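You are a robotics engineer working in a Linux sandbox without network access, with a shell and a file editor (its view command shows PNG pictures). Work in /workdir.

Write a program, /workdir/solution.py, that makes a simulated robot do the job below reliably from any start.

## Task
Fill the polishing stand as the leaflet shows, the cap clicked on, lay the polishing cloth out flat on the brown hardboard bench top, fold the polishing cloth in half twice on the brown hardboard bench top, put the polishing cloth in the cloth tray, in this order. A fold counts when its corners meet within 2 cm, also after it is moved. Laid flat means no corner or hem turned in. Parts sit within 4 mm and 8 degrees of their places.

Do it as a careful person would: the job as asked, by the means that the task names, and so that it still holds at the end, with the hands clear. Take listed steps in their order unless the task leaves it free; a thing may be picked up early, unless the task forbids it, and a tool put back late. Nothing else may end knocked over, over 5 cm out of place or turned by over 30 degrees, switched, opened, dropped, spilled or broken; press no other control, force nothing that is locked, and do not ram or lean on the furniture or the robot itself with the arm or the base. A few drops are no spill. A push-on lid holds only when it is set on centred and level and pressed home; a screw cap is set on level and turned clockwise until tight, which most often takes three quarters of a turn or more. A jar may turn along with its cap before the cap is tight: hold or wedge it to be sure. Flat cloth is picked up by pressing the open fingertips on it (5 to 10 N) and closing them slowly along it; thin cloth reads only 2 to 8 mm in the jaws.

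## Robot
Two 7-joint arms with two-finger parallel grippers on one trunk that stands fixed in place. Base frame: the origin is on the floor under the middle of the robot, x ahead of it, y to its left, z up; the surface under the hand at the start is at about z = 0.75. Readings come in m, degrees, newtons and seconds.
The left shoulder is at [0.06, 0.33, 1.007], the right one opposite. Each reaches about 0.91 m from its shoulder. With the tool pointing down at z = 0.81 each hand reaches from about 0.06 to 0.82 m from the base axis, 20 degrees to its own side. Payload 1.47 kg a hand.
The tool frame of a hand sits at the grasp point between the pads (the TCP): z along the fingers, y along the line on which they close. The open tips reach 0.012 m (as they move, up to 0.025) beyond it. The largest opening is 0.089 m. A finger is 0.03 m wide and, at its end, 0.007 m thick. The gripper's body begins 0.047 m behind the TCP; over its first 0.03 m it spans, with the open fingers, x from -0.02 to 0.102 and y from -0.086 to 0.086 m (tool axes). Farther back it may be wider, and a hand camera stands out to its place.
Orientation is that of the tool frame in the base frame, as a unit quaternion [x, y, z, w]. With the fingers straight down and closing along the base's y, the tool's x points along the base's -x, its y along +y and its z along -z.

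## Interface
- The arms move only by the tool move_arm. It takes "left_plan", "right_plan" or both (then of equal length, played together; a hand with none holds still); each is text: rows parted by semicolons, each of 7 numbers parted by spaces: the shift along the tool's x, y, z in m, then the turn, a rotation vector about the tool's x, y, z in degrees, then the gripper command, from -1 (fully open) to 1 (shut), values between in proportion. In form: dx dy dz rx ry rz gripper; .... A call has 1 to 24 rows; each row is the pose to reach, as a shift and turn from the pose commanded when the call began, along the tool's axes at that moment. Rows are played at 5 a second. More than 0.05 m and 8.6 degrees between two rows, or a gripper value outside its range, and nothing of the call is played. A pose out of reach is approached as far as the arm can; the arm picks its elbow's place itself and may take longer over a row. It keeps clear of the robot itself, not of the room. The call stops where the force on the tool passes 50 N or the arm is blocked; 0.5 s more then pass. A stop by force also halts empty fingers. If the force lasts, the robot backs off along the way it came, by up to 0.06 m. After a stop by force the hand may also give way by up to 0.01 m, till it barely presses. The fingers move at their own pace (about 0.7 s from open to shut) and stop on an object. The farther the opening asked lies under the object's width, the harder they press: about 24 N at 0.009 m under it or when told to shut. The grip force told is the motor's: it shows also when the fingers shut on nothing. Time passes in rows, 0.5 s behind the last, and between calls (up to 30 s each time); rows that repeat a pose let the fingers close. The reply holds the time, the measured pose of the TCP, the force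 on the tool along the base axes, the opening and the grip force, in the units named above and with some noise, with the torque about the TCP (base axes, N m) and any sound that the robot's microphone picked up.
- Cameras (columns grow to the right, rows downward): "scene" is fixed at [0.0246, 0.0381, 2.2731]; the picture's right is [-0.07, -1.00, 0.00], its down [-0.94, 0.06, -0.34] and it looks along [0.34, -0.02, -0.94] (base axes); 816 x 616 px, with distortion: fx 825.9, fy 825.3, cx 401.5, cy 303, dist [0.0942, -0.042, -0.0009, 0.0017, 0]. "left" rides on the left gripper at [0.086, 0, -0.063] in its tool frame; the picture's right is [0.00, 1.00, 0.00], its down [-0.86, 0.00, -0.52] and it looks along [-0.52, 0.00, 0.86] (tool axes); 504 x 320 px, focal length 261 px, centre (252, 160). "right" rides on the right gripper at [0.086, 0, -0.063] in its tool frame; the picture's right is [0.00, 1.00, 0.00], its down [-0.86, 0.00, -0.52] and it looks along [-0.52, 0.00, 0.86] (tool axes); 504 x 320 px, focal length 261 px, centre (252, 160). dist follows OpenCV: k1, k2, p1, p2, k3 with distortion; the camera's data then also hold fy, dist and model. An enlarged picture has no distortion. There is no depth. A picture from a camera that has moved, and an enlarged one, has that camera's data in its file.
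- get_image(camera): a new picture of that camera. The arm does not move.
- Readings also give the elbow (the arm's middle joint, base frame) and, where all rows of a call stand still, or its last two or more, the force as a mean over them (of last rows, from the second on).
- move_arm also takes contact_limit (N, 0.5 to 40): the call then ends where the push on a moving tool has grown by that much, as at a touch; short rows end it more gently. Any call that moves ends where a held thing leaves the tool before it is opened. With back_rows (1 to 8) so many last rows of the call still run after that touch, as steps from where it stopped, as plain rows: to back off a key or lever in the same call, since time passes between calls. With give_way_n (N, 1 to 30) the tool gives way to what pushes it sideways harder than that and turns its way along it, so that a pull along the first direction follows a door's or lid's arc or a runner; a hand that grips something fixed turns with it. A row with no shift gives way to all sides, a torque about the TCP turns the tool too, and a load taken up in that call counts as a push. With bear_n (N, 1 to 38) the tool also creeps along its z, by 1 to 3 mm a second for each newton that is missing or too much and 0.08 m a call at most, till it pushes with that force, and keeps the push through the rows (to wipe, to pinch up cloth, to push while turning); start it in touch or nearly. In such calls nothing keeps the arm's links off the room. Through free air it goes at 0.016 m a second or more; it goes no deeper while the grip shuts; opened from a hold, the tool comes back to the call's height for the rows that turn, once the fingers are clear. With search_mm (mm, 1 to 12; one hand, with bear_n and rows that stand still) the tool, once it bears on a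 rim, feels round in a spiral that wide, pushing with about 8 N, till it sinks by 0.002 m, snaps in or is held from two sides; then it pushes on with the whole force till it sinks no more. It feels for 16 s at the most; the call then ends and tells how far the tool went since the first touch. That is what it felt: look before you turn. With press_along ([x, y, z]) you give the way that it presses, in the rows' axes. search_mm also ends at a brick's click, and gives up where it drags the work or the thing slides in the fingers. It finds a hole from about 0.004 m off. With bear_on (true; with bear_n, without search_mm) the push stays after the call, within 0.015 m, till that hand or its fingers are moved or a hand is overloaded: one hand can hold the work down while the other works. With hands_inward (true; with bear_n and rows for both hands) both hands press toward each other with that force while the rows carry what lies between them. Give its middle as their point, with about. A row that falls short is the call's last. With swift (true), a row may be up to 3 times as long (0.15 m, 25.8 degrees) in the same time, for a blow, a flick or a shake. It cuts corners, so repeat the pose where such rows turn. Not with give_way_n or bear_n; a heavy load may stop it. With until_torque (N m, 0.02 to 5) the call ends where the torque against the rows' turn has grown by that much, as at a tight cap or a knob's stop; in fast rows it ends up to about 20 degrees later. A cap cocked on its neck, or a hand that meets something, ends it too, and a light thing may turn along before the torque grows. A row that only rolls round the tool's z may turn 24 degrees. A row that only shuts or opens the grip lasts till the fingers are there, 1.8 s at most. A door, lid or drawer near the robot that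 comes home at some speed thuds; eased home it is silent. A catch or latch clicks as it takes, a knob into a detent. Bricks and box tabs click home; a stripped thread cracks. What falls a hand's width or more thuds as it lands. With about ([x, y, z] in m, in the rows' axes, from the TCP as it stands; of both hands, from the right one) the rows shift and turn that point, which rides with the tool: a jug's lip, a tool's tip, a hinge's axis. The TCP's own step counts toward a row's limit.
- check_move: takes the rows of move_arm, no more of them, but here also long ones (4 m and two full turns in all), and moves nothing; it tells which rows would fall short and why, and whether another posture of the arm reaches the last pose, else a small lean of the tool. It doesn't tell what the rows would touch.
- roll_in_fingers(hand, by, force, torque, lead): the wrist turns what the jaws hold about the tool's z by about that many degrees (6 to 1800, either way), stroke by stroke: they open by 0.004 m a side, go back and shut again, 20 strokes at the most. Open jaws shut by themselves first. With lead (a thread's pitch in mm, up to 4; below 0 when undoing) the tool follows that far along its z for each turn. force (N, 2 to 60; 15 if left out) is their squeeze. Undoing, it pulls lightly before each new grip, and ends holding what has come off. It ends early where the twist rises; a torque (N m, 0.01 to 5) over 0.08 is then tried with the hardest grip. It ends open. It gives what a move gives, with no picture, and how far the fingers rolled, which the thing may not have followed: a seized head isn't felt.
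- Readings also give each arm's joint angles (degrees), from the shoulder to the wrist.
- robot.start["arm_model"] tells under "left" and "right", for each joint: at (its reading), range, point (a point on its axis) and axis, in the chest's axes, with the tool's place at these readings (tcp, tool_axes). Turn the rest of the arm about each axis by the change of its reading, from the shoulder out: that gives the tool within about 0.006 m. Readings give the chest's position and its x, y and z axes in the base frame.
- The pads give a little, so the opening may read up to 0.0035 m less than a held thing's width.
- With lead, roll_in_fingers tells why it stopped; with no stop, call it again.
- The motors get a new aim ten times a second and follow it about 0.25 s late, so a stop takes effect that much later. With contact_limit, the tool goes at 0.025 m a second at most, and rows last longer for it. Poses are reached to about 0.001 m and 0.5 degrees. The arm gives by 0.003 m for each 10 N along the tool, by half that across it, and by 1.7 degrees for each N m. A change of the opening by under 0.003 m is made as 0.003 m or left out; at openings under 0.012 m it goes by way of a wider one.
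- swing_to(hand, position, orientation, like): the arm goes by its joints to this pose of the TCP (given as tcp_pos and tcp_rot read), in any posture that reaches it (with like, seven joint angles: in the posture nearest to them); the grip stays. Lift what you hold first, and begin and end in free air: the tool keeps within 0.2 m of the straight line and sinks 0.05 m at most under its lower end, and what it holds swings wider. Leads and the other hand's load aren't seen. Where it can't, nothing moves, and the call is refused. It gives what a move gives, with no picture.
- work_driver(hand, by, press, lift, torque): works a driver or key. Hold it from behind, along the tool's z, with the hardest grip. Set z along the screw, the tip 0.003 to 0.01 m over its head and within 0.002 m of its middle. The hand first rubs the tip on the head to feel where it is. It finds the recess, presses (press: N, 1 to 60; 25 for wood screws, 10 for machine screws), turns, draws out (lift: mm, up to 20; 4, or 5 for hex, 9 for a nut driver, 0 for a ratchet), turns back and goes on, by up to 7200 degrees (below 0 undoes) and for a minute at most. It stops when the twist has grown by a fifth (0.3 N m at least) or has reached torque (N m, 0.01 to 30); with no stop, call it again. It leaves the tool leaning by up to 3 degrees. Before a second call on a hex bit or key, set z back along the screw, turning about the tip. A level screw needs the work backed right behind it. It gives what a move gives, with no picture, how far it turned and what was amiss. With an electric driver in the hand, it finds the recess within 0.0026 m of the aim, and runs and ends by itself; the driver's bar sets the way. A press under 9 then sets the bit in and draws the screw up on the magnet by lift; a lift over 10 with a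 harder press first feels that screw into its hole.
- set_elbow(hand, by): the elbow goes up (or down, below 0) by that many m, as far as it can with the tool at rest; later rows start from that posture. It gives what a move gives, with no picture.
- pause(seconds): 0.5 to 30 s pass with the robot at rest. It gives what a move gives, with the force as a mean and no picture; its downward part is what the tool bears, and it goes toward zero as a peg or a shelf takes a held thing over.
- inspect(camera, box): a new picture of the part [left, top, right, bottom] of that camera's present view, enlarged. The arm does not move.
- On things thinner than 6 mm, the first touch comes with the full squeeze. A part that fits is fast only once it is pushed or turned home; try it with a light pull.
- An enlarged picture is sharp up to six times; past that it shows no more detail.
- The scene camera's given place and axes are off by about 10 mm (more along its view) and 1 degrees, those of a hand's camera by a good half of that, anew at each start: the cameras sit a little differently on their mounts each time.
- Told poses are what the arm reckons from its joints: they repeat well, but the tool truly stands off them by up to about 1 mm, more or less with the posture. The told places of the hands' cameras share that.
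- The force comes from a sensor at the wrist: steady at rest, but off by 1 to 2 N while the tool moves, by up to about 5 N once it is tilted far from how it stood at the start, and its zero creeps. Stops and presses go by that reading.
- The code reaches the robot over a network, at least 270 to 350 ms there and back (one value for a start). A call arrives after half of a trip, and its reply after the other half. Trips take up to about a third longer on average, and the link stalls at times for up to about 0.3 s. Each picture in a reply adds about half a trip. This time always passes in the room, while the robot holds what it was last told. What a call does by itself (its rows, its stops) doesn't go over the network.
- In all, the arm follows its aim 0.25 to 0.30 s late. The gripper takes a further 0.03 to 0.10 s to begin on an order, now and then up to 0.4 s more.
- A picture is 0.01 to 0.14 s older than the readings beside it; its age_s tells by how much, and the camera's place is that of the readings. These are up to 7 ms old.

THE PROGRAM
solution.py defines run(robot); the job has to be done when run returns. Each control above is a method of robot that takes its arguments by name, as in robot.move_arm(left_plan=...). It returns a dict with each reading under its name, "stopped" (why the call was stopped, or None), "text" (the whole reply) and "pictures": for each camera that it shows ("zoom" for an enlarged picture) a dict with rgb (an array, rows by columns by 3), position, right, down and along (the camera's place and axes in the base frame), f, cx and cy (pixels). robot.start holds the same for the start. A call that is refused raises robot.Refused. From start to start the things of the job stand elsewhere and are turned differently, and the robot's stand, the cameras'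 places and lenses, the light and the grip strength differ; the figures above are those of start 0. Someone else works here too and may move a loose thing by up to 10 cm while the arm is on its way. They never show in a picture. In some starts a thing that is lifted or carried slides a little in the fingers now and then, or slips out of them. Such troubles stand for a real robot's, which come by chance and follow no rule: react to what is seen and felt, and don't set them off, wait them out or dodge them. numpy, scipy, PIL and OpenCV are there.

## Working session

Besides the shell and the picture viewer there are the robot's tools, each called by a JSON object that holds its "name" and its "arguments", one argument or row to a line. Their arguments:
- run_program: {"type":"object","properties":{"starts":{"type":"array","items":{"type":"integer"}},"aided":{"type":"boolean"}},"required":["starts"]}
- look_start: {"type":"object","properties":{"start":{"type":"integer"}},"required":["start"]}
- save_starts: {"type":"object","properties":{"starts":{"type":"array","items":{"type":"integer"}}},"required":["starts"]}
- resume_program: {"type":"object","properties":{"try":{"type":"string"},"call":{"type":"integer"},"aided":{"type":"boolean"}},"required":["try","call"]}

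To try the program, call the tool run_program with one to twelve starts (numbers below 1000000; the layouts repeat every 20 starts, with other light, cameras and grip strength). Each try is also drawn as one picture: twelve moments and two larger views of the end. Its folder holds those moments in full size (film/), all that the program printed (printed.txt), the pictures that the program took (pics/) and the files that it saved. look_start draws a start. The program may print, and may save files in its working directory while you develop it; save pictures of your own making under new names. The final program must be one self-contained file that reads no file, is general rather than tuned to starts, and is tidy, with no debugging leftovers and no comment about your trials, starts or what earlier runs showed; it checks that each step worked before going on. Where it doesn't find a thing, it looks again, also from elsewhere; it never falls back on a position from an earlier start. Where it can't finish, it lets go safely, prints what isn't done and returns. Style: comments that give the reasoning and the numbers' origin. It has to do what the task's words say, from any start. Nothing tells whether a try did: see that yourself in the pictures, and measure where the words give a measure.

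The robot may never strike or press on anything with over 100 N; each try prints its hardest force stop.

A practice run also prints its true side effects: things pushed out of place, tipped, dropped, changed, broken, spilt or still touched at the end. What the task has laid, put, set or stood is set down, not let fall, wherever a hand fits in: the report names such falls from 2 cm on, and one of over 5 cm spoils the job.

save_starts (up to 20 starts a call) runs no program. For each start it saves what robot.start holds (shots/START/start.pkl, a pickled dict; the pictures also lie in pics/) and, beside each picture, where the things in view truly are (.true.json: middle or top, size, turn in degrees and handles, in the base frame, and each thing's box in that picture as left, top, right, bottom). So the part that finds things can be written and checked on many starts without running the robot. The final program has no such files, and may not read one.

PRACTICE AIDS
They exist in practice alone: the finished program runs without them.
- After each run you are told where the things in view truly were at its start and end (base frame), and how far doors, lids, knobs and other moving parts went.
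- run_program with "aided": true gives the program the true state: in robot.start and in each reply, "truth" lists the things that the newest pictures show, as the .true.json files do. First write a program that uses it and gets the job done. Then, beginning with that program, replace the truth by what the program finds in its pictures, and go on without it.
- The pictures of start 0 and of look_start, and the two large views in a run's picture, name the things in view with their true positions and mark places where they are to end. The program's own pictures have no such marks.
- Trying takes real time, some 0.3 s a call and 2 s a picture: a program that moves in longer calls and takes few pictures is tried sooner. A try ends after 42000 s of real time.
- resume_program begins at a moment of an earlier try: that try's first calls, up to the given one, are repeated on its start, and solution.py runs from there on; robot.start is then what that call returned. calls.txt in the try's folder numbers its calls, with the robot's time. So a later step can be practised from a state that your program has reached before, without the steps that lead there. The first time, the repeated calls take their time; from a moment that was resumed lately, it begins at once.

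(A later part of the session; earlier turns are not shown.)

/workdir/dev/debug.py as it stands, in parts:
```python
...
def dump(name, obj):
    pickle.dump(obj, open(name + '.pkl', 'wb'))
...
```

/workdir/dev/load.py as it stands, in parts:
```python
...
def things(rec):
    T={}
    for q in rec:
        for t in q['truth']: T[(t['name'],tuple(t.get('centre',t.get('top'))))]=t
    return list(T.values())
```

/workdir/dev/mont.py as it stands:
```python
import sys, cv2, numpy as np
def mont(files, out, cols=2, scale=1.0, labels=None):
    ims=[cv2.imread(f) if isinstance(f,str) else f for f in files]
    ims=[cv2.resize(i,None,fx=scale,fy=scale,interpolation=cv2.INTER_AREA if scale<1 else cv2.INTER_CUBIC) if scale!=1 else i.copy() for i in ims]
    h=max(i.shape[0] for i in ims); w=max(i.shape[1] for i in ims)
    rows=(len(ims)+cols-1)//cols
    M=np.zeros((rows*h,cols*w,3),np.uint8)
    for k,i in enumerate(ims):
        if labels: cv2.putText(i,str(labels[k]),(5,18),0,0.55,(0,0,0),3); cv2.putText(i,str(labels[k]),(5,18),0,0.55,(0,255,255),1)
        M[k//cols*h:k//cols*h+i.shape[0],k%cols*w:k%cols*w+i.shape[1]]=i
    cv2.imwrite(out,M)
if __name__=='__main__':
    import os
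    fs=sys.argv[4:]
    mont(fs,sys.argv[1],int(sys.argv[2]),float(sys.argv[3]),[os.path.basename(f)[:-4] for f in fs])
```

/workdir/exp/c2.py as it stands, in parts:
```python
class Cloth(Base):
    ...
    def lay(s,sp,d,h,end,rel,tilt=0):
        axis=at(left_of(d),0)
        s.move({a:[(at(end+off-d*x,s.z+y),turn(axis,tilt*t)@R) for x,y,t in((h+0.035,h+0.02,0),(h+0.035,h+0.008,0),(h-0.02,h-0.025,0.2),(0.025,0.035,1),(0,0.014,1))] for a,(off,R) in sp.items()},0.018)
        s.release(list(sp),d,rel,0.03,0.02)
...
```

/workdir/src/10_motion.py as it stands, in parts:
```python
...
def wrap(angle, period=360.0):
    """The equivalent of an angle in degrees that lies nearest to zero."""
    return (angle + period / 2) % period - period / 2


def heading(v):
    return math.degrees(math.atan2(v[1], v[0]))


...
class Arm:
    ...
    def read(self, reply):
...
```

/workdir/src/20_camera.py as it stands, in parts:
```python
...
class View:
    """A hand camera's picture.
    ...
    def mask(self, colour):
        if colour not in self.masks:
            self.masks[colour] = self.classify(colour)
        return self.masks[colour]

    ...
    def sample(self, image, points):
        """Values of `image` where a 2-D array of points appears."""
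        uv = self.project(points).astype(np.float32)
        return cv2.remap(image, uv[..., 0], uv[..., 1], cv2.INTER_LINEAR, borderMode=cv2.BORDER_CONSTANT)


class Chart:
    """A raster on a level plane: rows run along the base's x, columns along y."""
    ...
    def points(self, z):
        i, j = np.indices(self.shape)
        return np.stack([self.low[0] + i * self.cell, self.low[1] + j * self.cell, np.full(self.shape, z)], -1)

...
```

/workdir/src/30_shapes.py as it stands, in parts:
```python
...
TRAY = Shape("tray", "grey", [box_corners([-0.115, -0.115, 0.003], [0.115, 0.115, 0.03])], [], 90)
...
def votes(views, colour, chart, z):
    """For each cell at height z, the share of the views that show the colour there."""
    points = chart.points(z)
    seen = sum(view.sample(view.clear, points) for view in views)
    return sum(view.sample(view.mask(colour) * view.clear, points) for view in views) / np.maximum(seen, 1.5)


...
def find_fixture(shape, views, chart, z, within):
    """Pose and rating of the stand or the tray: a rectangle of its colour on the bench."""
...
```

View /workdir/v/z2.png

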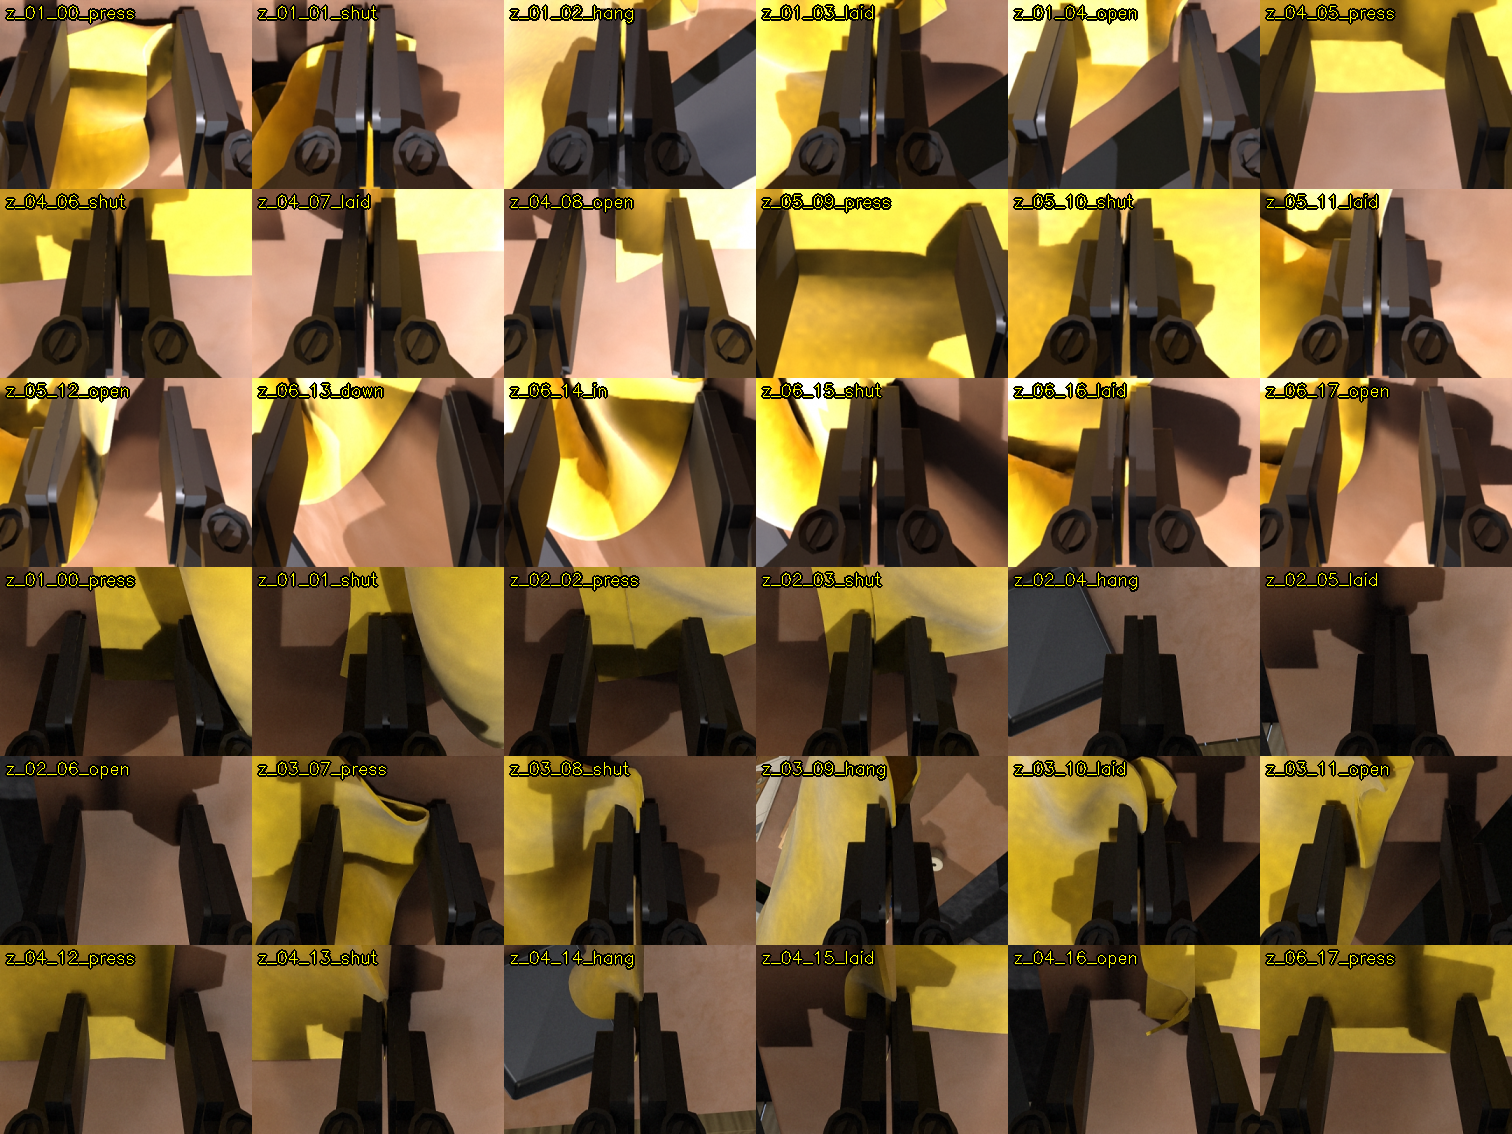

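```bash
cd /workdir; for s in 0 1 4 5 8 9 10 11 12; do echo "== $s"; grep -vE 'HEARD|SHORT|cleared|STOP' runs/010_start$s/log.txt | cut -c1-130 | sed 's/ lean [0-9]*//g; s/ n=[0-9]*//; s/flaws.*//' | head -32; done | head -230
```

```text
== 0
VARIANT 0 edge sweep
Traceback (most recent call last):
  File "solution.py", line 1583, in run
    o=c.look('heap')
  File "solution.py", line 1441, in look
    C=np.array(c[0]['own_corners']); s.C=C; D=lambda i,j:np.linalg.norm(C[i]-C[j]); s.open=c[0]['lies_open']
               ~^^^
IndexError: list index out of range

end 54.1 1.235482806
== 1
VARIANT 1 on sweep
LOOK heap t=56 open 0.36 top 67 area 0.36 sides 143 78 237 239 diag 212 244 
  pair cost 6.2 line -76 flip 0 ends [90, 90] miss [29, 30]
  pinch l h 7.2 F 7 w 8.5 r h 1.9 F 6 w 2.5
  taut at 230 pull 1.9 w 0.0025 0.002
  laid w 0.0025 0.002
LOOK spread0 t=100 open 0.81 top 37 area 0.88 sides 255 236 254 259 diag 401 301 
  pair cost 9.4 line 12 flip 1 ends [-90, -90] miss [25, 32]
  pinch l h 1.8 F 7 w 0.0 r h 1.8 F 8 w 2.0
LOOK spread1 t=124 open 0.82 top 36 area 0.89 sides 254 233 249 262 diag 400 299 
  pair cost 10.8 line 12 flip 1 ends [-90, -90] miss [26, 33]
  pinch l h 1.9 F 7 w 0.0 r h 1.7 F 7 w 2.0
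LOOK spread2 t=147 open 0.83 top 36 area 0.89 sides 255 234 248 262 diag 400 297 
  pair cost 10.3 line 13 flip 1 ends [-90, -90] miss [26, 33]
  pinch l h 1.8 F 7 w 0.0 r h 1.6 F 7 w 0.8
LOOK spread3 t=172 open 0.82 top 37 area 0.89 sides 254 231 251 262 diag 402 294 
  pull [[43.0, 62.0], [-43.0, -46.0]] [-4.4 -5.7  3.5] [2.9 4.8 5.8]
LOOK pull0 t=188 open 0.84 top 35 area 0.89 sides 294 222 250 253 diag 407 308 
  pull [[14.0, 63.0], [-36.0, -55.0]] [-3.2 -6.6  3.8] [2.  3.3 5.6]
LOOK pull1 t=205 open 0.81 top 33 area 0.89 sides 292 208 253 248 diag 413 285 
end 204.7 4.939522406
== 4
VARIANT 3 edge press
LOOK heap t=72 open 0.38 top 52 area 0.38 sides 100 128 216 256 diag 191 281 
  pair cost 8.5 line 38 flip 0 ends [90, -90] miss [22, 19]
  pinch l h 2.0 F 7 w 2.1 r h 0.9 F 7 w 10.7
  taut at 286 pull 0.3 w 0.0021 0.0
  laid w 0.0021 0.0
LOOK spread0 t=116 open 0.41 top 34 area 0.41 sides 121 131 161 232 diag 230 121 
  pair cost 12.6 line 17 flip 0 ends [90, -90] miss [59, 23]
  pinch l h 2.1 F 6 w 2.3 r h 0.7 F 8 w 2.1
  taut at 273 pull 1.3 w 0.0023 0.0021
  laid w 0.0023 0.0021
LOOK spread1 t=157 open 0.87 top 20 area 0.95 sides 314 312 275 174 diag 439 272 
  pair cost 5.9 line 105 flip 0 ends [-90, -90] miss [15, 22]
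  pinch l h 1.5 F 7 w 0.0 r h 1.1 F 6 w 0.0
LOOK spread2 t=178 open 0.88 top 17 area 0.97 sides 317 312 281 174 diag 440 286 
  pair cost 4.0 line -77 flip 1 ends [90, 90] miss [23, 17]
  pinch l h 1.2 F 7 w 0.0 r h 0.8 F 8 w 0.0
LOOK spread3 t=206 open 0.88 top 18 area 0.98 sides 312 303 283 185 diag 442 295 
  pull [[-99.0, 42.0], [30.0, -20.0]] [1.7 0.  4.4] [-1.8  1.3  3.6]
LOOK pull0 t=226 open 0.85 top 11 area 0.89 sides 307 300 278 188 diag 434 301 
  pull [[-98.0, 25.0], [32.0, -16.0]] [-0.2 -0.1  0.5] [0.1 0.  0.3]
LOOK pull1 t=245 open 0.28 top -699 area 0.00 sides 302 81 258 107 diag 365 198 
end 244.9 6.718053058
== 5
VARIANT 4 on press
LOOK heap t=63 open 0.38 top 72 area 0.40 sides 129 94 252 229 diag 210 254 
  pair cost 3.9 line 42 flip 0 ends [90, -90] miss [29, 29]
  pinch l h 1.5 F 7 w 2.1 r h 16.9 F 4 w 25.3
  taut at 284 pull 0.0 w 0.0021 0.0
  laid w 0.0021 0.0
LOOK spread0 t=122 open 0.4 top 53 area 0.41 sides 119 200 125 223 diag 100 319 
  pair cost 13.5 line -103 flip 1 ends [90, 90] miss [29, 72]
  pinch l h 1.6 F 7 w 7.1 r h 5.3 F 7 w 0.0
LOOK spread1 t=146 open 0.39 top 50 area 0.41 sides 121 179 131 212 diag 86 308 
  pair cost 13.6 line 76 flip 0 ends [-90, -90] miss [69, 28]
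  pinch l h 5.0 F 7 w 2.3 r h 1.9 F 7 w 1.2
LOOK spread2 t=169 open 0.39 top 43 area 0.42 sides 123 173 133 210 diag 82 301 
  pair cost 13.3 line -107 flip 1 ends [90, 90] miss [29, 69]
  pinch l h 1.8 F 6 w 0.0 r h 3.0 F 7 w 6.4
LOOK spread3 t=198 open 0.39 top 43 area 0.41 sides 117 169 136 212 diag 82 303 
end 198.2 4.305199706
== 8
VARIANT 7 on sweep
LOOK heap t=70 open 0.41 top 65 area 0.17 sides 274 129 229 199 diag 375 194 
  no pair
end 70.5 1.70506956
== 9
VARIANT 8 diag sweep
LOOK heap t=75 open 0.38 top 63 area 0.37 sides 129 67 240 231 diag 189 244 
  pair cost 4.8 line 58 flip 0 ends [-135, -45] miss [33, 27]
  pinch l h 1.3 F 5 w 2.5 r h 15.0 F 7 w 0.0
LOOK spread0 t=103 open 0.42 top 65 area 0.41 sides 132 69 256 229 diag 198 246 
  pair cost 6.8 line 59 flip 0 ends [-135, -45] miss [35, 29]
  pinch l h 1.3 F 7 w 2.5 r h 14.0 F 4 w 26.8
  taut at 286 pull 0.0 w 0.0025 0.0268
  laid w 0.0025 0.0268
LOOK spread1 t=162 open 0.51 top 57 area 0.51 sides 170 183 224 297 diag 298 308 
  pair cost 6.0 line 37 flip 0 ends [45, -45] miss [24, 28]
  pinch l h 1.1 F 10 w 2.5 r h 2.6 F 6 w 0.0
LOOK spread2 t=184 open 0.53 top 56 area 0.52 sides 174 189 221 298 diag 302 313 
  pair cost 7.4 line 36 flip 0 ends [45, -45] miss [31, 27]
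  pinch l h 1.3 F 9 w 2.5 r h 2.4 F 6 w 5.1
  taut at 189 pull 1.8 w 0.0025 0.0021
  laid w 0.0025 0.0021
LOOK spread3 t=226 open 0.82 top 34 area 0.82 sides 314 274 127 280 diag 281 385 
  pull [[36.0, 12.0], [-62.0, -108.0]] [-2.4 -1.   3.4] [2.  2.7 3.8]
LOOK pull0 t=245 open 0.75 top 28 area 0.72 sides 281 270 129 273 diag 287 368 
  pull [[31.0, 29.0], [-37.0, -107.0]] [-2.7 -1.4  4.6] [0.3 1.4 3.6]
LOOK pull1 t=263 open 0.66 top 38 area 0.64 sides 271 270 122 240 diag 290 319 
end 262.6 7.031936189
== 10
VARIANT 9 edge press
LOOK heap t=69 open 0.36 top 62 area 0.35 sides 134 65 233 243 diag 191 245 
  pair cost 6.3 line -72 flip 0 ends [90, 90] miss [21, 23]
  pinch l h 6.4 F 7 w 5.9 r h 1.3 F 8 w 0.0
LOOK spread0 t=93 open 0.35 top 60 area 0.34 sides 132 55 232 231 diag 179 242 
  pair cost 8.5 line 107 flip 1 ends [-90, -90] miss [24, 17]
  pinch l h 2.1 F 7 w 5.1 r h 5.4 F 7 w 5.9
   REFUSED move_arm row 1 steps farther than a row can; nothing moved
  move: refused: row 1 steps farther than a row can; nothing moved
  taut at 285 pull 0.1 w 0.0019 0.0
  laid w 0.0019 0.0
LOOK spread1 t=137 open 0.56 top 44 area 0.60 sides 96 252 290 239 diag 170 210 
  no pair
end 137.1 4.629386627
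== 11
VARIANT 10 on press
LOOK heap t=57 open 0.3 top 60 area 0.30 sides 114 99 196 230 diag 197 229 
  pair cost 12.4 line -71 flip 0 ends [90, -60] miss [24, 27]
  pinch l h 5.3 F 7 w 3.6 r h 2.0 F 8 w 5.9
  taut at 218 pull 1.9 w 0.0029 0.0023
  laid w 0.0029 0.0023
LOOK spread0 t=106 open 0.6 top 33 area 0.65 sides 202 162 273 259 diag 301 322 
  pair cost 3.3 line 15 flip 1 ends [90, -90] miss [30, 32]
  pinch l h 1.6 F 7 w 0.0 r h 1.6 F 6 w 5.2
LOOK spread1 t=133 open 0.62 top 34 area 0.68 sides 205 166 281 262 diag 302 335 
  pair cost 4.1 line 14 flip 1 ends [90, -90] miss [32, 32]
  pinch l h 1.4 F 8 w 4.3 r h 1.5 F 7 w 3.6
  taut at 264 pull 1.6 w 0.002 0.002
  laid w 0.002 0.002
LOOK spread2 t=179 open 0.87 top 25 area 0.94 sides 248 300 256 306 diag 393 394 
  pair cost 3.4 line 6 flip 1 ends [-90, 90] miss [30, 31]
  pinch l h 1.8 F 6 w 0.0 r h 1.7 F 6 w 1.6
LOOK spread3 t=202 open 0.85 top 25 area 0.92 sides 249 304 240 304 diag 393 386 
  pull [[-30.0, -0.0], [34.0, 1.0]] [1.6 0.1 3.7] [-2.3 -0.2  5.2]
LOOK pull0 t=219 open 0.87 top 16 area 0.94 sides 243 307 250 311 diag 388 403 
  pull [[33.0, 6.0], [-29.0, -7.0]] [-1.5  0.2  3.8] [1.  0.9 3.9]
LOOK pull1 t=235 open 0.88 top 15 area 0.94 sides 240 311 252 315 diag 408 389 
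FOLD two False sweep
  pinch l h 1.7 F 9 w 5.9 r h 1.6 F 7 w 2.9
  taut at 293 pull 1.8 w 0.0029 0.0029
   hang [[-23, 306, -117], [-27, 297, -157], [-11, -11, -153], [9, -10, -120]]
LOOK fold1 t=278 open 0.59 top 8 area 0.63 sides 38 313 33 317 diag 322 312 
  pinch r h 1.8 F 8 w 2.9
   hang [[54, 8, -139], [-7, 112, -165], [27, -123, -165], [45, -23, -139]]
LOOK fold2 t=320 open 0.31 top 53 area 0.32 sides 170 164 75 60 diag 102 117 
CARRY 0
  pinch r h 3.4 F 9 w 8.8
== 12
VARIANT 11 diag press
LOOK heap t=70 open 0.33 top 66 area 0.33 sides 111 66 235 265 diag 169 257 
  pair cost 8.1 line -76 flip 0 ends [45, 135] miss [30, 30]
  pinch l h 5.3 F 8 w 7.6 r h 2.3 F 6 w 3.2
  taut at 206 pull 3.5 w 0.0059 0.0032
  laid w 0.0059 0.0029
LOOK spread0 t=107 open 0.54 top 48 area 0.56 sides 184 173 282 238 diag 314 293 
  pair cost 5.4 line -69 flip 1 ends [135, 45] miss [30, 29]
  pinch l h 2.2 F 7 w 0.0 r h 1.7 F 7 w 7.9
LOOK spread1 t=132 open 0.56 top 46 area 0.59 sides 193 177 274 244 diag 310 310 
  pair cost 5.1 line 111 flip 0 ends [-135, -45] miss [28, 31]
  hover fell short
LOOK spread2 t=144 open 0.56 top 46 area 0.59 sides 193 177 274 244 diag 310 310 
  pair cost 4.8 line -69 flip 1 ends [135, 45] miss [30, 29]
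  pinch l h 2.1 F 7 w 0.0 r h 1.6 F 7 w 6.5
LOOK spread3 t=169 open 0.58 top 45 area 0.62 sides 195 186 278 250 diag 316 318 
end 169.4 4.514745964
```

```bash
cd /workdir; python3 - <<'E'
import sys,glob; sys.path.insert(0,'dev')
from mont import mont
fs=[];lb=[]
for s in (0,1,4,7,8,10,11,12):
    g=sorted(glob.glob('runs/010_start%d/top_*'%s))[:5]
    g+= [g[-1]]*(5-len(g))
    fs+=g; lb+=['%d %s'%(s,x.split('top_')[1][:-4]) for x in g]
mont(fs,'v/sp.png',10,0.44,lb)
E
```

```text
Traceback (most recent call last):
  File "<stdin>", line 6, in <module>
IndexError: list index out of range
```

View /workdir/v/sp.png

```text
The path /workdir/v/sp.png does not exist. Please provide a valid path.
```

```bash
cd /workdir; python3 - <<'E'
import sys,glob; sys.path.insert(0,'dev')
from mont import mont
fs=[];lb=[]
for s,ks in ((1,(1,2)),(4,(1,3)),(7,(1,4,5)),(9,(1,5)),(11,(1,2,4)),(12,(1,2)),(6,(2,))):
    for k in ks:
        x=glob.glob('runs/010_start%d/top_%02d*'%(s,k))[0]; fs.append(x); lb.append('%d %s'%(s,x.split('top_')[1][:-4]))
mont(fs,'v/sp.png',5,0.8,lb)
E
```

```text
(no output)
```

View /workdir/v/sp.png

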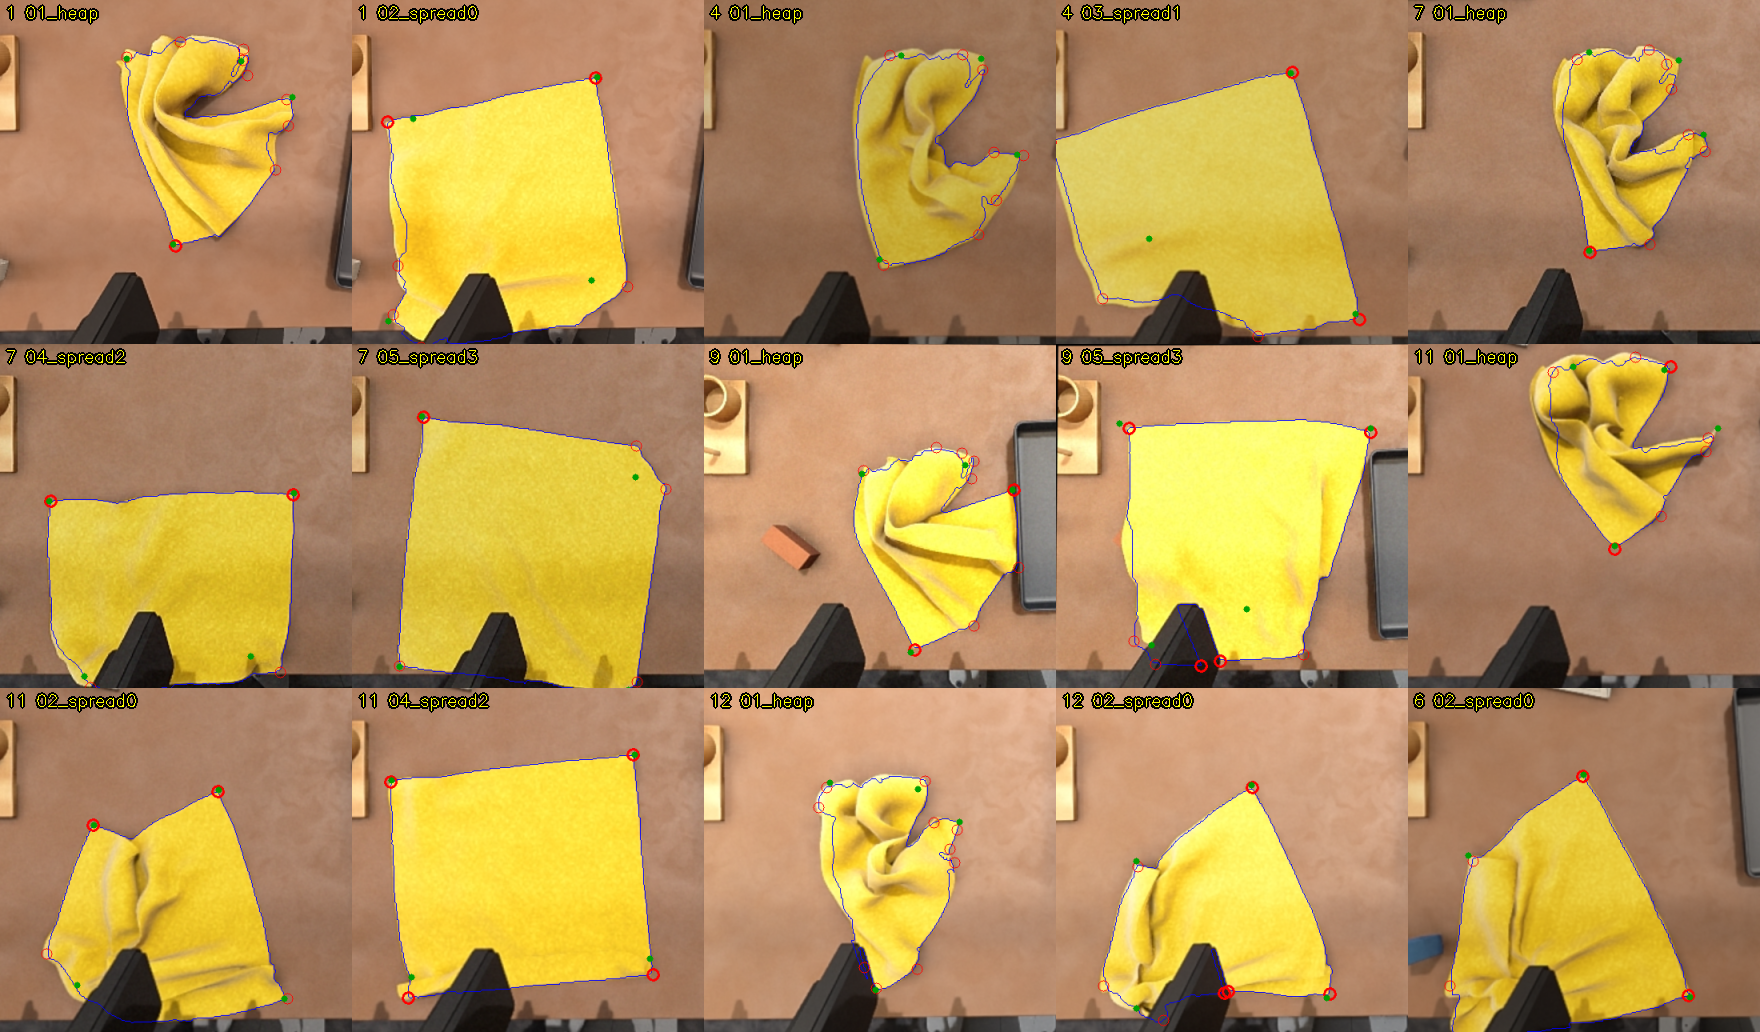

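View /workdir/start0/pics/000_scene.png

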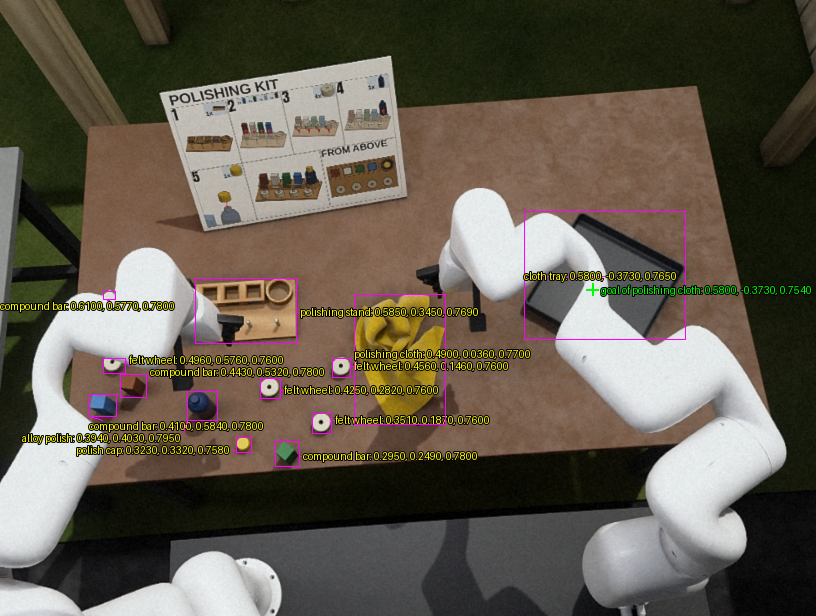

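```bash
cd /workdir; python3 - <<'E'
import json,glob,numpy as np,cv2
ims=[]
names=set()
for n in range(20):
    T=[]
    for f in glob.glob('/workdir/shots/%d/pics/*.true.json'%n):
        d=json.load(open(f)); T+= d if isinstance(d,list) else d['things']
    g=lambda s:[t for t in T if t['name']==s]
    names|={t['name'] for t in T}
    st=g('polishing stand')[0]; tr=g('cloth tray')[0]; cl=g('polishing cloth')[0]
    b=np.array(st['centre'][:2])+[0.065,-0.335]
    print(n,'b',b.round(3),'styaw',st['yaw'],'tray rel',(np.array(tr['centre'][:2])-b).round(3),'yaw',(tr['yaw']+45)%90-45,'corners rel',(np.array(cl['own_corners'])[:,:2]-b).round(2).tolist())
print(names)
E
cat exp/c1.py | head -60
```

```text
0 b [0.65 0.01] styaw -90.0 tray rel [-0.07  -0.383] yaw -36.0 corners rel [[-0.07, 0.08], [-0.07, -0.03], [-0.13, -0.07], [-0.31, 0.05]]
1 b [0.65 0.01] styaw -90.0 tray rel [-0.222 -0.303] yaw -9.0 corners rel [[-0.04, 0.08], [-0.04, -0.06], [-0.09, -0.12], [-0.27, 0.03]]
2 b [0.6  0.06] styaw -90.0 tray rel [-0.107 -0.369] yaw -24.0 corners rel [[-0.09, 0.01], [-0.1, -0.1], [-0.2, -0.15], [-0.33, 0.03]]
3 b [0.6  0.11] styaw -90.0 tray rel [-0.058 -0.323] yaw -6.0 corners rel [[-0.1, 0.08], [-0.13, -0.04], [-0.19, -0.07], [-0.3, 0.02]]
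TIP=tip_reach(0.003)
def leaned(arm,tip,R):
    a=arm.azimuth(tip); axis=at(direction(a-90),0)
    for lean in range(0,66,5):
        axes=turn(axis,lean)@R; p=tip-TIP*axes[:,2]; q=arm.posture(p,axes)
        if q is not None and q[3]>48: break
    return p,axes
def tip_of(arm): return arm.p+TIP*arm.R[:,2]
def left_of(u): return np.array([-u[1],u[0]])
def hand_points(p,R,w):
    P=[np.stack(np.meshgrid(*[np.linspace(a,b,max(2,int((b-a)/0.015)+1)) for a,b in zip(*box)]),-1).reshape(-1,3) for box in hand_boxes(w)[-4:-1]+[([-0.04,-0.05,-0.25],[0.05,0.05,-0.077]),([0.05,-0.045,-0.11],[0.105,0.045,-0.077])]]
    return moved(frame(p,R),np.concatenate(P))
def hands_gap(spots,w=0.055):
    A,B=[hand_points(at(xy,0),tool(yaw),w) for xy,yaw in spots.values()]
    return spatial.cKDTree(A).query(B)[0].min()
class Cloth:
    def __init__(s,rig,kit):
        s.rig,s.kit,s.z=rig,kit,kit.z; s.L,s.R=rig.left,rig.right
        b=kit.stand.T[:2,3]+[0.065,-0.335]; s.front=b[0]-0.37; s.site=np.array([s.front+0.19,b[1]+0.03])
        s.chart=Chart(s.site-0.4,s.site+0.4,0.001); s.n=0
    def park(s,arm):
        side=1 if arm is s.L else -1
        s.rig.travel(arm,np.array([0.36,s.site[1]+side*0.42,1.04]),tool(0),OPEN,0.92)
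    def look(s,tag,xy=None):
        xy=s.site if xy is None else xy
        s.park(s.L); V=[]
        for yaw,off in ((30,(-0.02,-0.05)),(5,(0.0,0.04))):
            s.rig.travel(s.R,*camera_pose(at(xy+off,s.z+0.40),yaw,25),OPEN,0.92); V.append(s.rig.look(s.R))
        o=Outline(V,s.chart,s.z); c=[t for t in REC[-1]['truth'] if t['name']=='polishing cloth']; s.n+=1
        im=V[-1].sample(V[-1].rgb,s.chart.points(s.z))[...,::-1].copy()
        cv2.polylines(im,[s.chart.pixel(o.points).round().astype(np.int32)],True,(255,0,0),1)
        for k in o.corners:
            u=tuple(s.chart.pixel(k.xy).astype(int).tolist()); cv2.circle(im,u,7,(0,0,255),2)
        if c:
            C=np.array(c[0]['own_corners']); s.C=C; D=lambda i,j:np.linalg.norm(C[i]-C[j])
            for q in C: cv2.circle(im,tuple(s.chart.pixel(q).astype(int).tolist()),4,(0,160,0),-1)
            log('LOOK',tag,'t=%.0f'%s.rig.reply['clock'],'open',c[0]['lies_open'],'top %.3f'%(c[0]['top_z']-0.75),'area %.2f'%(o.area/0.09),'sides',' '.join('%.3f'%D(i,(i+1)%4) for i in range(4)),'diag %.3f %.3f'%(D(0,2),D(1,3)),'flaws',' '.join('%.1f'%k.flaw for k in o.corners))
        cv2.imwrite('top_%02d_%s.png'%(s.n,tag),im[::-1,::-1][170:630,170:630]); dump('rec',REC)
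        return o
    def pinch(s,spots,w=0.055,F=7):
        rig=s.rig
        for a in rig.arms:
            if a not in spots: s.park(a)
        pose={a:leaned(a,at(xy,s.z),tool(yaw))[1] if not a.reaches(at(xy,s.z+0.1),tool(yaw)) else tool(yaw) for a,(xy,yaw) in spots.items()}
        if len(spots)==2 and np.linalg.norm(s.R.p[:2]-spots[s.L][0])<0.3: s.park(s.R)
        for a,(xy,yaw) in spots.items():
            r=rig.travel(a,at(xy,s.z+0.10),pose[a],w,0.87)
            if r: log('  travel',a.name,r[:80])
        rig.follow({a:[(at(xy,s.z+tip_reach(w)+0.014),pose[a],None)] for a,(xy,yaw) in spots.items()},0.012)
        rig.play({a:[(a.p,a.R,a.grip)]*7 for a in spots},bear_n=F)
        h={a:a.p[2]-tip_reach(a.width)-s.z for a in spots}
        rig.play({a:[(a.p,a.R,x) for x in np.linspace(a.grip,0,6)[1:]] for a in spots},bear_n=F)
        log('  pinch',' '.join('%s h %.4f F %.0f w %.4f'%(a.name,h[a],a.force[2],a.width) for a in spots))
        return all(a.width>0.0008 for a in spots)
    def move(s,paths,step=0.025):
        r=s.rig.follow({a:[(*leaned(a,t,R),None) for t,R in path] for a,path in paths.items()},step)
        miss=max(np.linalg.norm(tip_of(a)-path[-1][0]) for a,path in paths.items())
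        if miss>0.008: log('  short by %.3f'%miss)
        return r
    def stretch(s,most=0.34):Traceback (most recent call last):
  File "<stdin>", line 10, in <module>
IndexError: list index out of range
```

```bash
cd /workdir; python3 - <<'E'
import json,glob,numpy as np,cv2,pickle,re
L={}
for n in range(20):
    T=[]
    for f in glob.glob('/workdir/shots/%d/pics/*.true.json'%n)+glob.glob('/workdir/shots/%d/pics/*.true.json'%(n+20)):
        d=json.load(open(f)); T+= d if isinstance(d,list) else d['things']
    for f in glob.glob('/workdir/runs/00[89]_start%d/rec.pkl'%n):
        for q in pickle.load(open(f,'rb'))[:14]: T+=q['truth']
    g=lambda s:([t for t in T if t['name']==s]+[None])[0]
    st=g('polishing stand'); tr=g('cloth tray'); cl=g('polishing cloth')
    if not(st and tr and cl): print(n,'missing',bool(st),bool(tr),bool(cl)); continue
    b=np.array(st['centre'][:2])+[0.065,-0.335]; L[n]=(b,tr,cl)
    print(n,'b',b.round(3),st['yaw'],'tray rel',(np.array(tr['centre'][:2])-b).round(3),'yaw',(tr['yaw']+45)%90-45,'corners rel',(np.array(cl['own_corners'])[:,:2]-b).round(2).tolist())
pickle.dump(L,open('dev/layouts.pkl','wb'))
print({t['name'] for t in T}); print([t for t in T if 'leaf' in t['name']][:1])
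E
sed -n '/^def run/,$p' exp/c1.py | head -30; ls shots
```

```text
0 b [0.65 0.01] -90.0 tray rel [-0.07  -0.383] yaw -36.0 corners rel [[-0.07, 0.08], [-0.07, -0.03], [-0.13, -0.07], [-0.31, 0.05]]
1 b [0.65 0.01] -90.0 tray rel [-0.222 -0.303] yaw -9.0 corners rel [[-0.04, 0.08], [-0.04, -0.06], [-0.09, -0.12], [-0.27, 0.03]]
2 b [0.6  0.06] -90.0 tray rel [-0.107 -0.369] yaw -24.0 corners rel [[-0.09, 0.01], [-0.1, -0.1], [-0.2, -0.15], [-0.33, 0.03]]
3 b [0.6  0.11] -90.0 tray rel [-0.058 -0.323] yaw -6.0 corners rel [[-0.1, 0.08], [-0.13, -0.04], [-0.19, -0.07], [-0.3, 0.02]]
4 b [0.7  0.06] -90.0 tray rel [-0.081 -0.345] yaw -21.0 corners rel [[-0.03, -0.01], [-0.04, -0.11], [-0.16, -0.15], [-0.29, 0.02]]
5 b [0.65 0.01] -90.0 tray rel [-0.164 -0.294] yaw 17.0 corners rel [[-0.02, 0.06], [-0.02, -0.07], [-0.07, -0.15], [-0.24, 0.04]]
6 b [0.7  0.21] -90.0 tray rel [-0.079 -0.286] yaw 4.0 corners rel [[-0.09, 0.01], [-0.08, -0.09], [-0.17, -0.13], [-0.33, 0.02]]
7 b [0.6  0.21] -90.0 tray rel [-0.186 -0.391] yaw 20.0 corners rel [[-0.03, 0.01], [-0.04, -0.1], [-0.13, -0.13], [-0.28, 0.01]]
8 b [0.7  0.21] -90.0 tray rel [-0.24  -0.281] yaw -2.0 corners rel [[-0.07, 0.07], [-0.11, -0.04], [-0.18, -0.08], [-0.29, 0.07]]
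9 b [0.65 0.16] -90.0 tray rel [-0.176 -0.241] yaw 2.0 corners rel [[-0.13, 0.07], [-0.12, -0.06], [-0.15, -0.12], [-0.35, 0.01]]
10 b [0.7  0.01] -90.0 tray rel [-0.061 -0.384] yaw -11.0 corners rel [[-0.1, 0.05], [-0.09, -0.08], [-0.13, -0.14], [-0.33, -0.02]]
11 b [0.7  0.01] -90.0 tray rel [-0.137 -0.337] yaw 8.0 corners rel [[0.01, 0.04], [0.0, -0.08], [-0.07, -0.15], [-0.22, -0.02]]
12 b [0.65 0.11] -90.0 tray rel [-0.13  -0.339] yaw -4.0 corners rel [[-0.08, 0.08], [-0.09, -0.03], [-0.13, -0.08], [-0.34, 0.03]]
13 b [0.6  0.06] -90.0 tray rel [-0.135 -0.338] yaw 27.0 corners rel [[-0.06, -0.0], [-0.09, -0.09], [-0.16, -0.15], [-0.31, -0.02]]
14 missing True False True
15 b [0.6  0.01] -90.0 tray rel [-0.062 -0.291] yaw 20.0 corners rel [[-0.04, 0.02], [0.0, -0.07], [-0.1, -0.18], [-0.24, 0.01]]
16 b [0.6  0.16] -90.0 tray rel [-0.204 -0.299] yaw 8.0 corners rel [[-0.04, 0.04], [-0.02, -0.1], [-0.07, -0.12], [-0.27, 0.02]]
17 missing True False True
18 b [0.75 0.11] -90.0 tray rel [-0.176 -0.364] yaw -5.0 corners rel [[0.0, 0.09], [-0.01, -0.04], [-0.05, -0.1], [-0.23, 0.08]]
19 b [0.6  0.06] -90.0 tray rel [-0.129 -0.412] yaw 15.0 corners rel [[-0.07, 0.04], [-0.07, -0.08], [-0.13, -0.15], [-0.31, 0.04]]
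{'polishing stand', 'cloth tray', 'polish cap', 'polish tray', 'felt wheel', 'compound bar', 'polishing cloth', 'alloy polish', 'brown hardboard bench top'}
[]
def run(robot):
    import traceback
    n=start_no(robot); robot=record(robot); rig=Rig(robot); L,R=rig.left,rig.right
    try:
        rig.swing(R,np.array([0.35,-0.35,1.10]),tool(0,0))
        kit=Kit(rig)
        try: kit.fill()
        except Trouble: log(traceback.format_exc())
        log('ASSEMBLED',rig.reply['clock'],'call',robot.n)
        rig.go(L,at(L.p,0.95)); rig.unwind(L)
        c=Cloth(rig,kit); c.park(L); V=[]
        for yaw,pitch,d in ((-40,10,0.38),(0,30,0.36),(30,45,0.36),(30,15,0.36),(70,30,0.36),(110,15,0.38)):
            rig.travel(R,*aimed_pose(at(c.site+[0,-0.1],c.z),yaw,pitch,d),OPEN,0.95); V.append(rig.look(R))
        R.mount,z,ok=fit_mount(V,c.z); log('right',R.mount,z,ok)
        k=[0,1,2,4,5,6,7,8,9,10,11,12].index(n)
        style=('edge','diag')[k%2]; rel=('air','press')[k//2%2]; log('VARIANT',k,style,rel)
        for it in range(4):
            o=c.look('spread%d'%it)
            if o.area>0.085 or it==3 or not c.spread(o,style,rel): break
        if o.area>0.075:
            f1=k%3; log('FOLD1',f1)
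            c.fold_over(o,np.array([1.0,0]),[L,R],30) if f1==2 else c.fold_mid(o,np.array([1.0,0]),[L,R],-1,(0,40)[f1])
            o=c.look('fold1'); f2=k//3%2; log('FOLD2',f2)
            c.fold_mid(o,np.array([0,1.0]),[R],-1,30) if f2==0 else c.fold_over(o,np.array([0,1.0]),[R],30)
            o=c.look('fold2'); how=('centre',-1)[k//6]; log('LIFT',how)
            c.lift_test(o,how); c.look('moved')
    except Exception:
        log(traceback.format_exc())
    log('end',rig.reply['clock'],time.process_time())
    dump('rec',REC)
0
1
10
11
12
13
14
15
16
17
18
19
2
3
4
5
6
7
8
9
```

```bash
cd /workdir; python3 - <<'E'
import json,glob,numpy as np,cv2,pickle,re,sys
sys.path.insert(0,'dev')
from mont import mont
q=pickle.load(open('runs/009_start11/rec.pkl','rb'))
for r in q[:12]:
    for t in r['truth']:
        if t['name'] in('polish tray','brown hardboard bench top'): print(t)
    
    break
seen=set()
for r in q:
    for t in r['truth']:
        if t['name'] in('polish tray','brown hardboard bench top') and t['name'] not in seen: print(t); seen.add(t['name'])
fs=[glob.glob('shots/%d/pics/*scene.png'%n)[0] for n in (5,8,9,14,15,16,17,18)]
mont(fs,'v/lay.png',4,0.55,[5,8,9,14,15,16,17,18])
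E
cat runs/009_start11/calls.txt | head -5; cat dev/load.py
```

```text
{'name': 'polish tray', 'top': [0.563, -0.327, 0.754], 'size': [0.224, 0.224], 'yaw': -82.0}
{'name': 'polish tray', 'top': [0.563, -0.327, 0.754], 'size': [0.224, 0.224], 'yaw': -82.0}
{'name': 'brown hardboard bench top', 'top': [0.7, 0.01, 0.75], 'size': [1.28, 0.74], 'yaw': -90.0}
1 3.8 s swing_to
2 6.6 s swing_to
3 7.8 s move_arm
4 8.1 s get_image
5 10.4 s move_arm
import glob,pickle,time,sys,os
sys.path.insert(0,'/workdir/dev')
from mont import mont
for f in sorted(glob.glob('/workdir/src/*.py')): exec(compile(open(f).read(),f,'exec'))
np.set_printoptions(precision=4,suppress=True,linewidth=200)
def things(rec):
    T={}
    for q in rec:
        for t in q['truth']: T[(t['name'],tuple(t.get('centre',t.get('top'))))]=t
    return list(T.values())
```

View /workdir/v/lay.png

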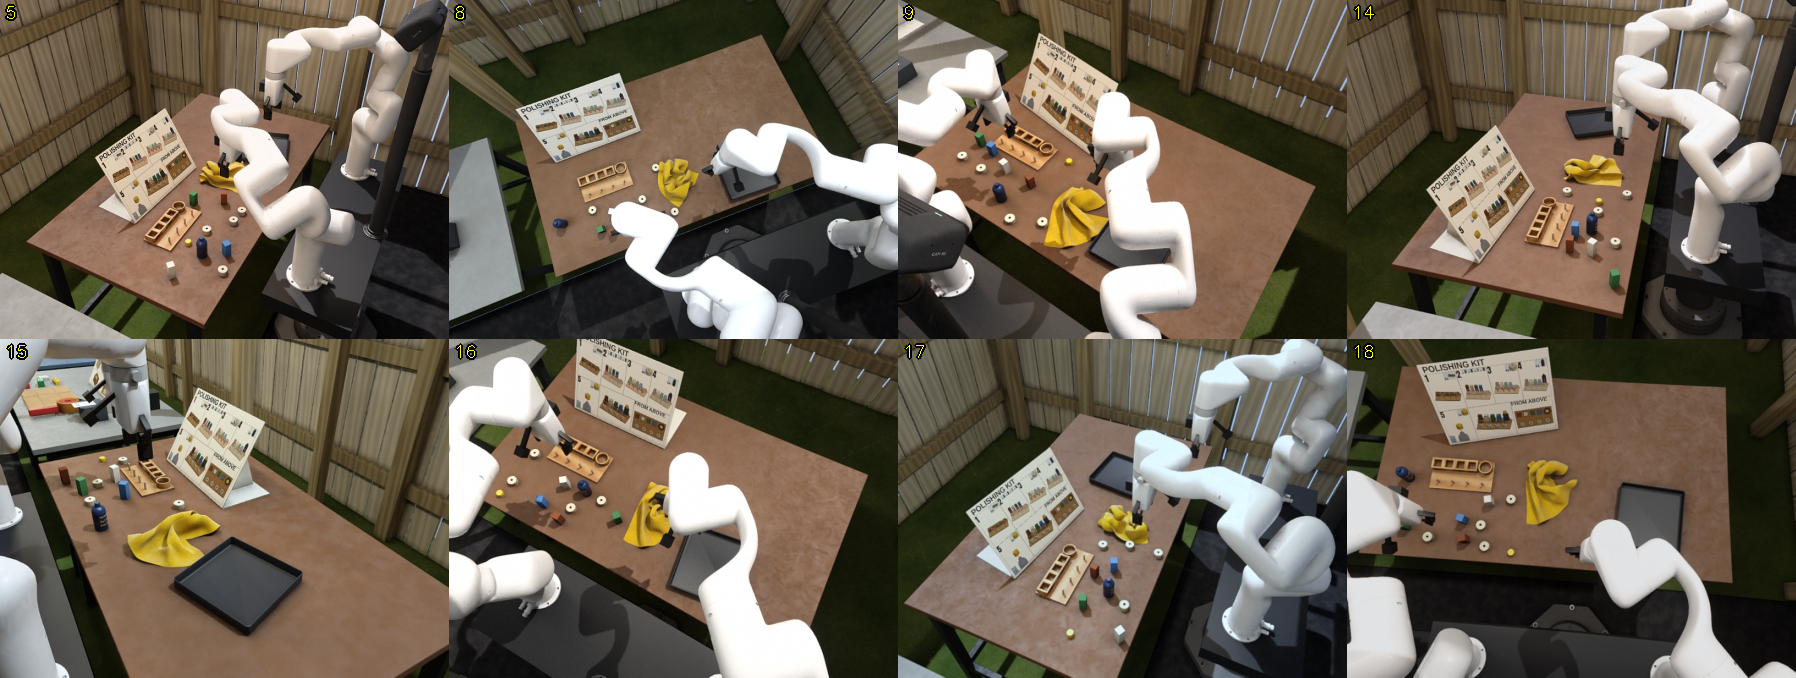

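```bash
cd /workdir; cat > dev/t_room.py <<'E'
exec(open('/workdir/dev/load.py').read())
def log(*a): pass
ims=[]
for n in (0,1,4,6,7,9):
    rec=pickle.load(open('runs/009_start%d/rec.pkl'%n,'rb'))
    Lq=[q for q in rec if q['arm']=='left'][:10]; Rq=[q for q in rec if q['arm']=='right'][:6]
    mL=[q for q in rec if q['arm']=='left'][-1]['mount']; mR=rec[-1]['mount'] if rec[-1]['arm']=='right' else np.zeros(6)
    V=[View(q['pic'],mL,q['w'],q['bench']) for q in Lq]; W=[View(q['pic'],mR,q['w'],q['bench']) for q in Rq]
    ch=Chart([0.1,-0.7],[1.1,0.95],0.002); z=0.75
    t0=time.time()
    b=votes(V+W,'bench',ch,z); w=votes(V+W,'white',ch,z); g=votes(W,'grey',ch,z+0.015) if W else b*0
    P=ch.points(z); bare=np.max([v.sample(v.mask('bench')*v.clear,P) for v in V+W],0)
    im=(np.dstack([g,w,0.5*b+0.5*bare])*255).astype(np.uint8)
    if W:
        T,r=find_fixture(TRAY,W,ch,z,1.0); tr=[t for t in things(rec[:40]+Rq) if t['name']=='cloth tray'][-1]
        print(n,'tray',T[:2,3],wrap(heading(T[:,0]),90),r,tr['centre'],wrap(tr['yaw'],90),time.time()-t0)
    ims.append(im[::-1,::-1].copy())
mont(ims,'v/room.png',3,0.7)
E
python3 dev/t_room.py
```

```text
0 tray [ 0.5804 -0.3712] -35.854118159322184 0.8678105462063507 [0.58, -0.373, 0.765] -36.0 3.1430275440216064
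1 tray [ 0.4287 -0.2956] -7.874732470977733 0.5956308636524613 [0.428, -0.293, 0.765] -9.0 2.974782705307007
4 tray [ 0.6247 -0.2879] -20.61375739834658 0.8077179084755727 [0.619, -0.285, 0.765] -21.0 2.2492733001708984
6 tray [ 0.6265 -0.0816] 4.505198477201297 0.5755900872819522 [0.621, -0.076, 0.765] 4.0 2.3308281898498535
7 tray [ 0.4139 -0.1668] 28.416509841653493 0.3978517481003192 [0.414, -0.181, 0.765] 20.0 2.3891100883483887
9 tray [ 0.4695 -0.0789] -2.2411744644623894 0.46051975038570425 [0.474, -0.081, 0.765] 2.0 2.2255308628082275
```

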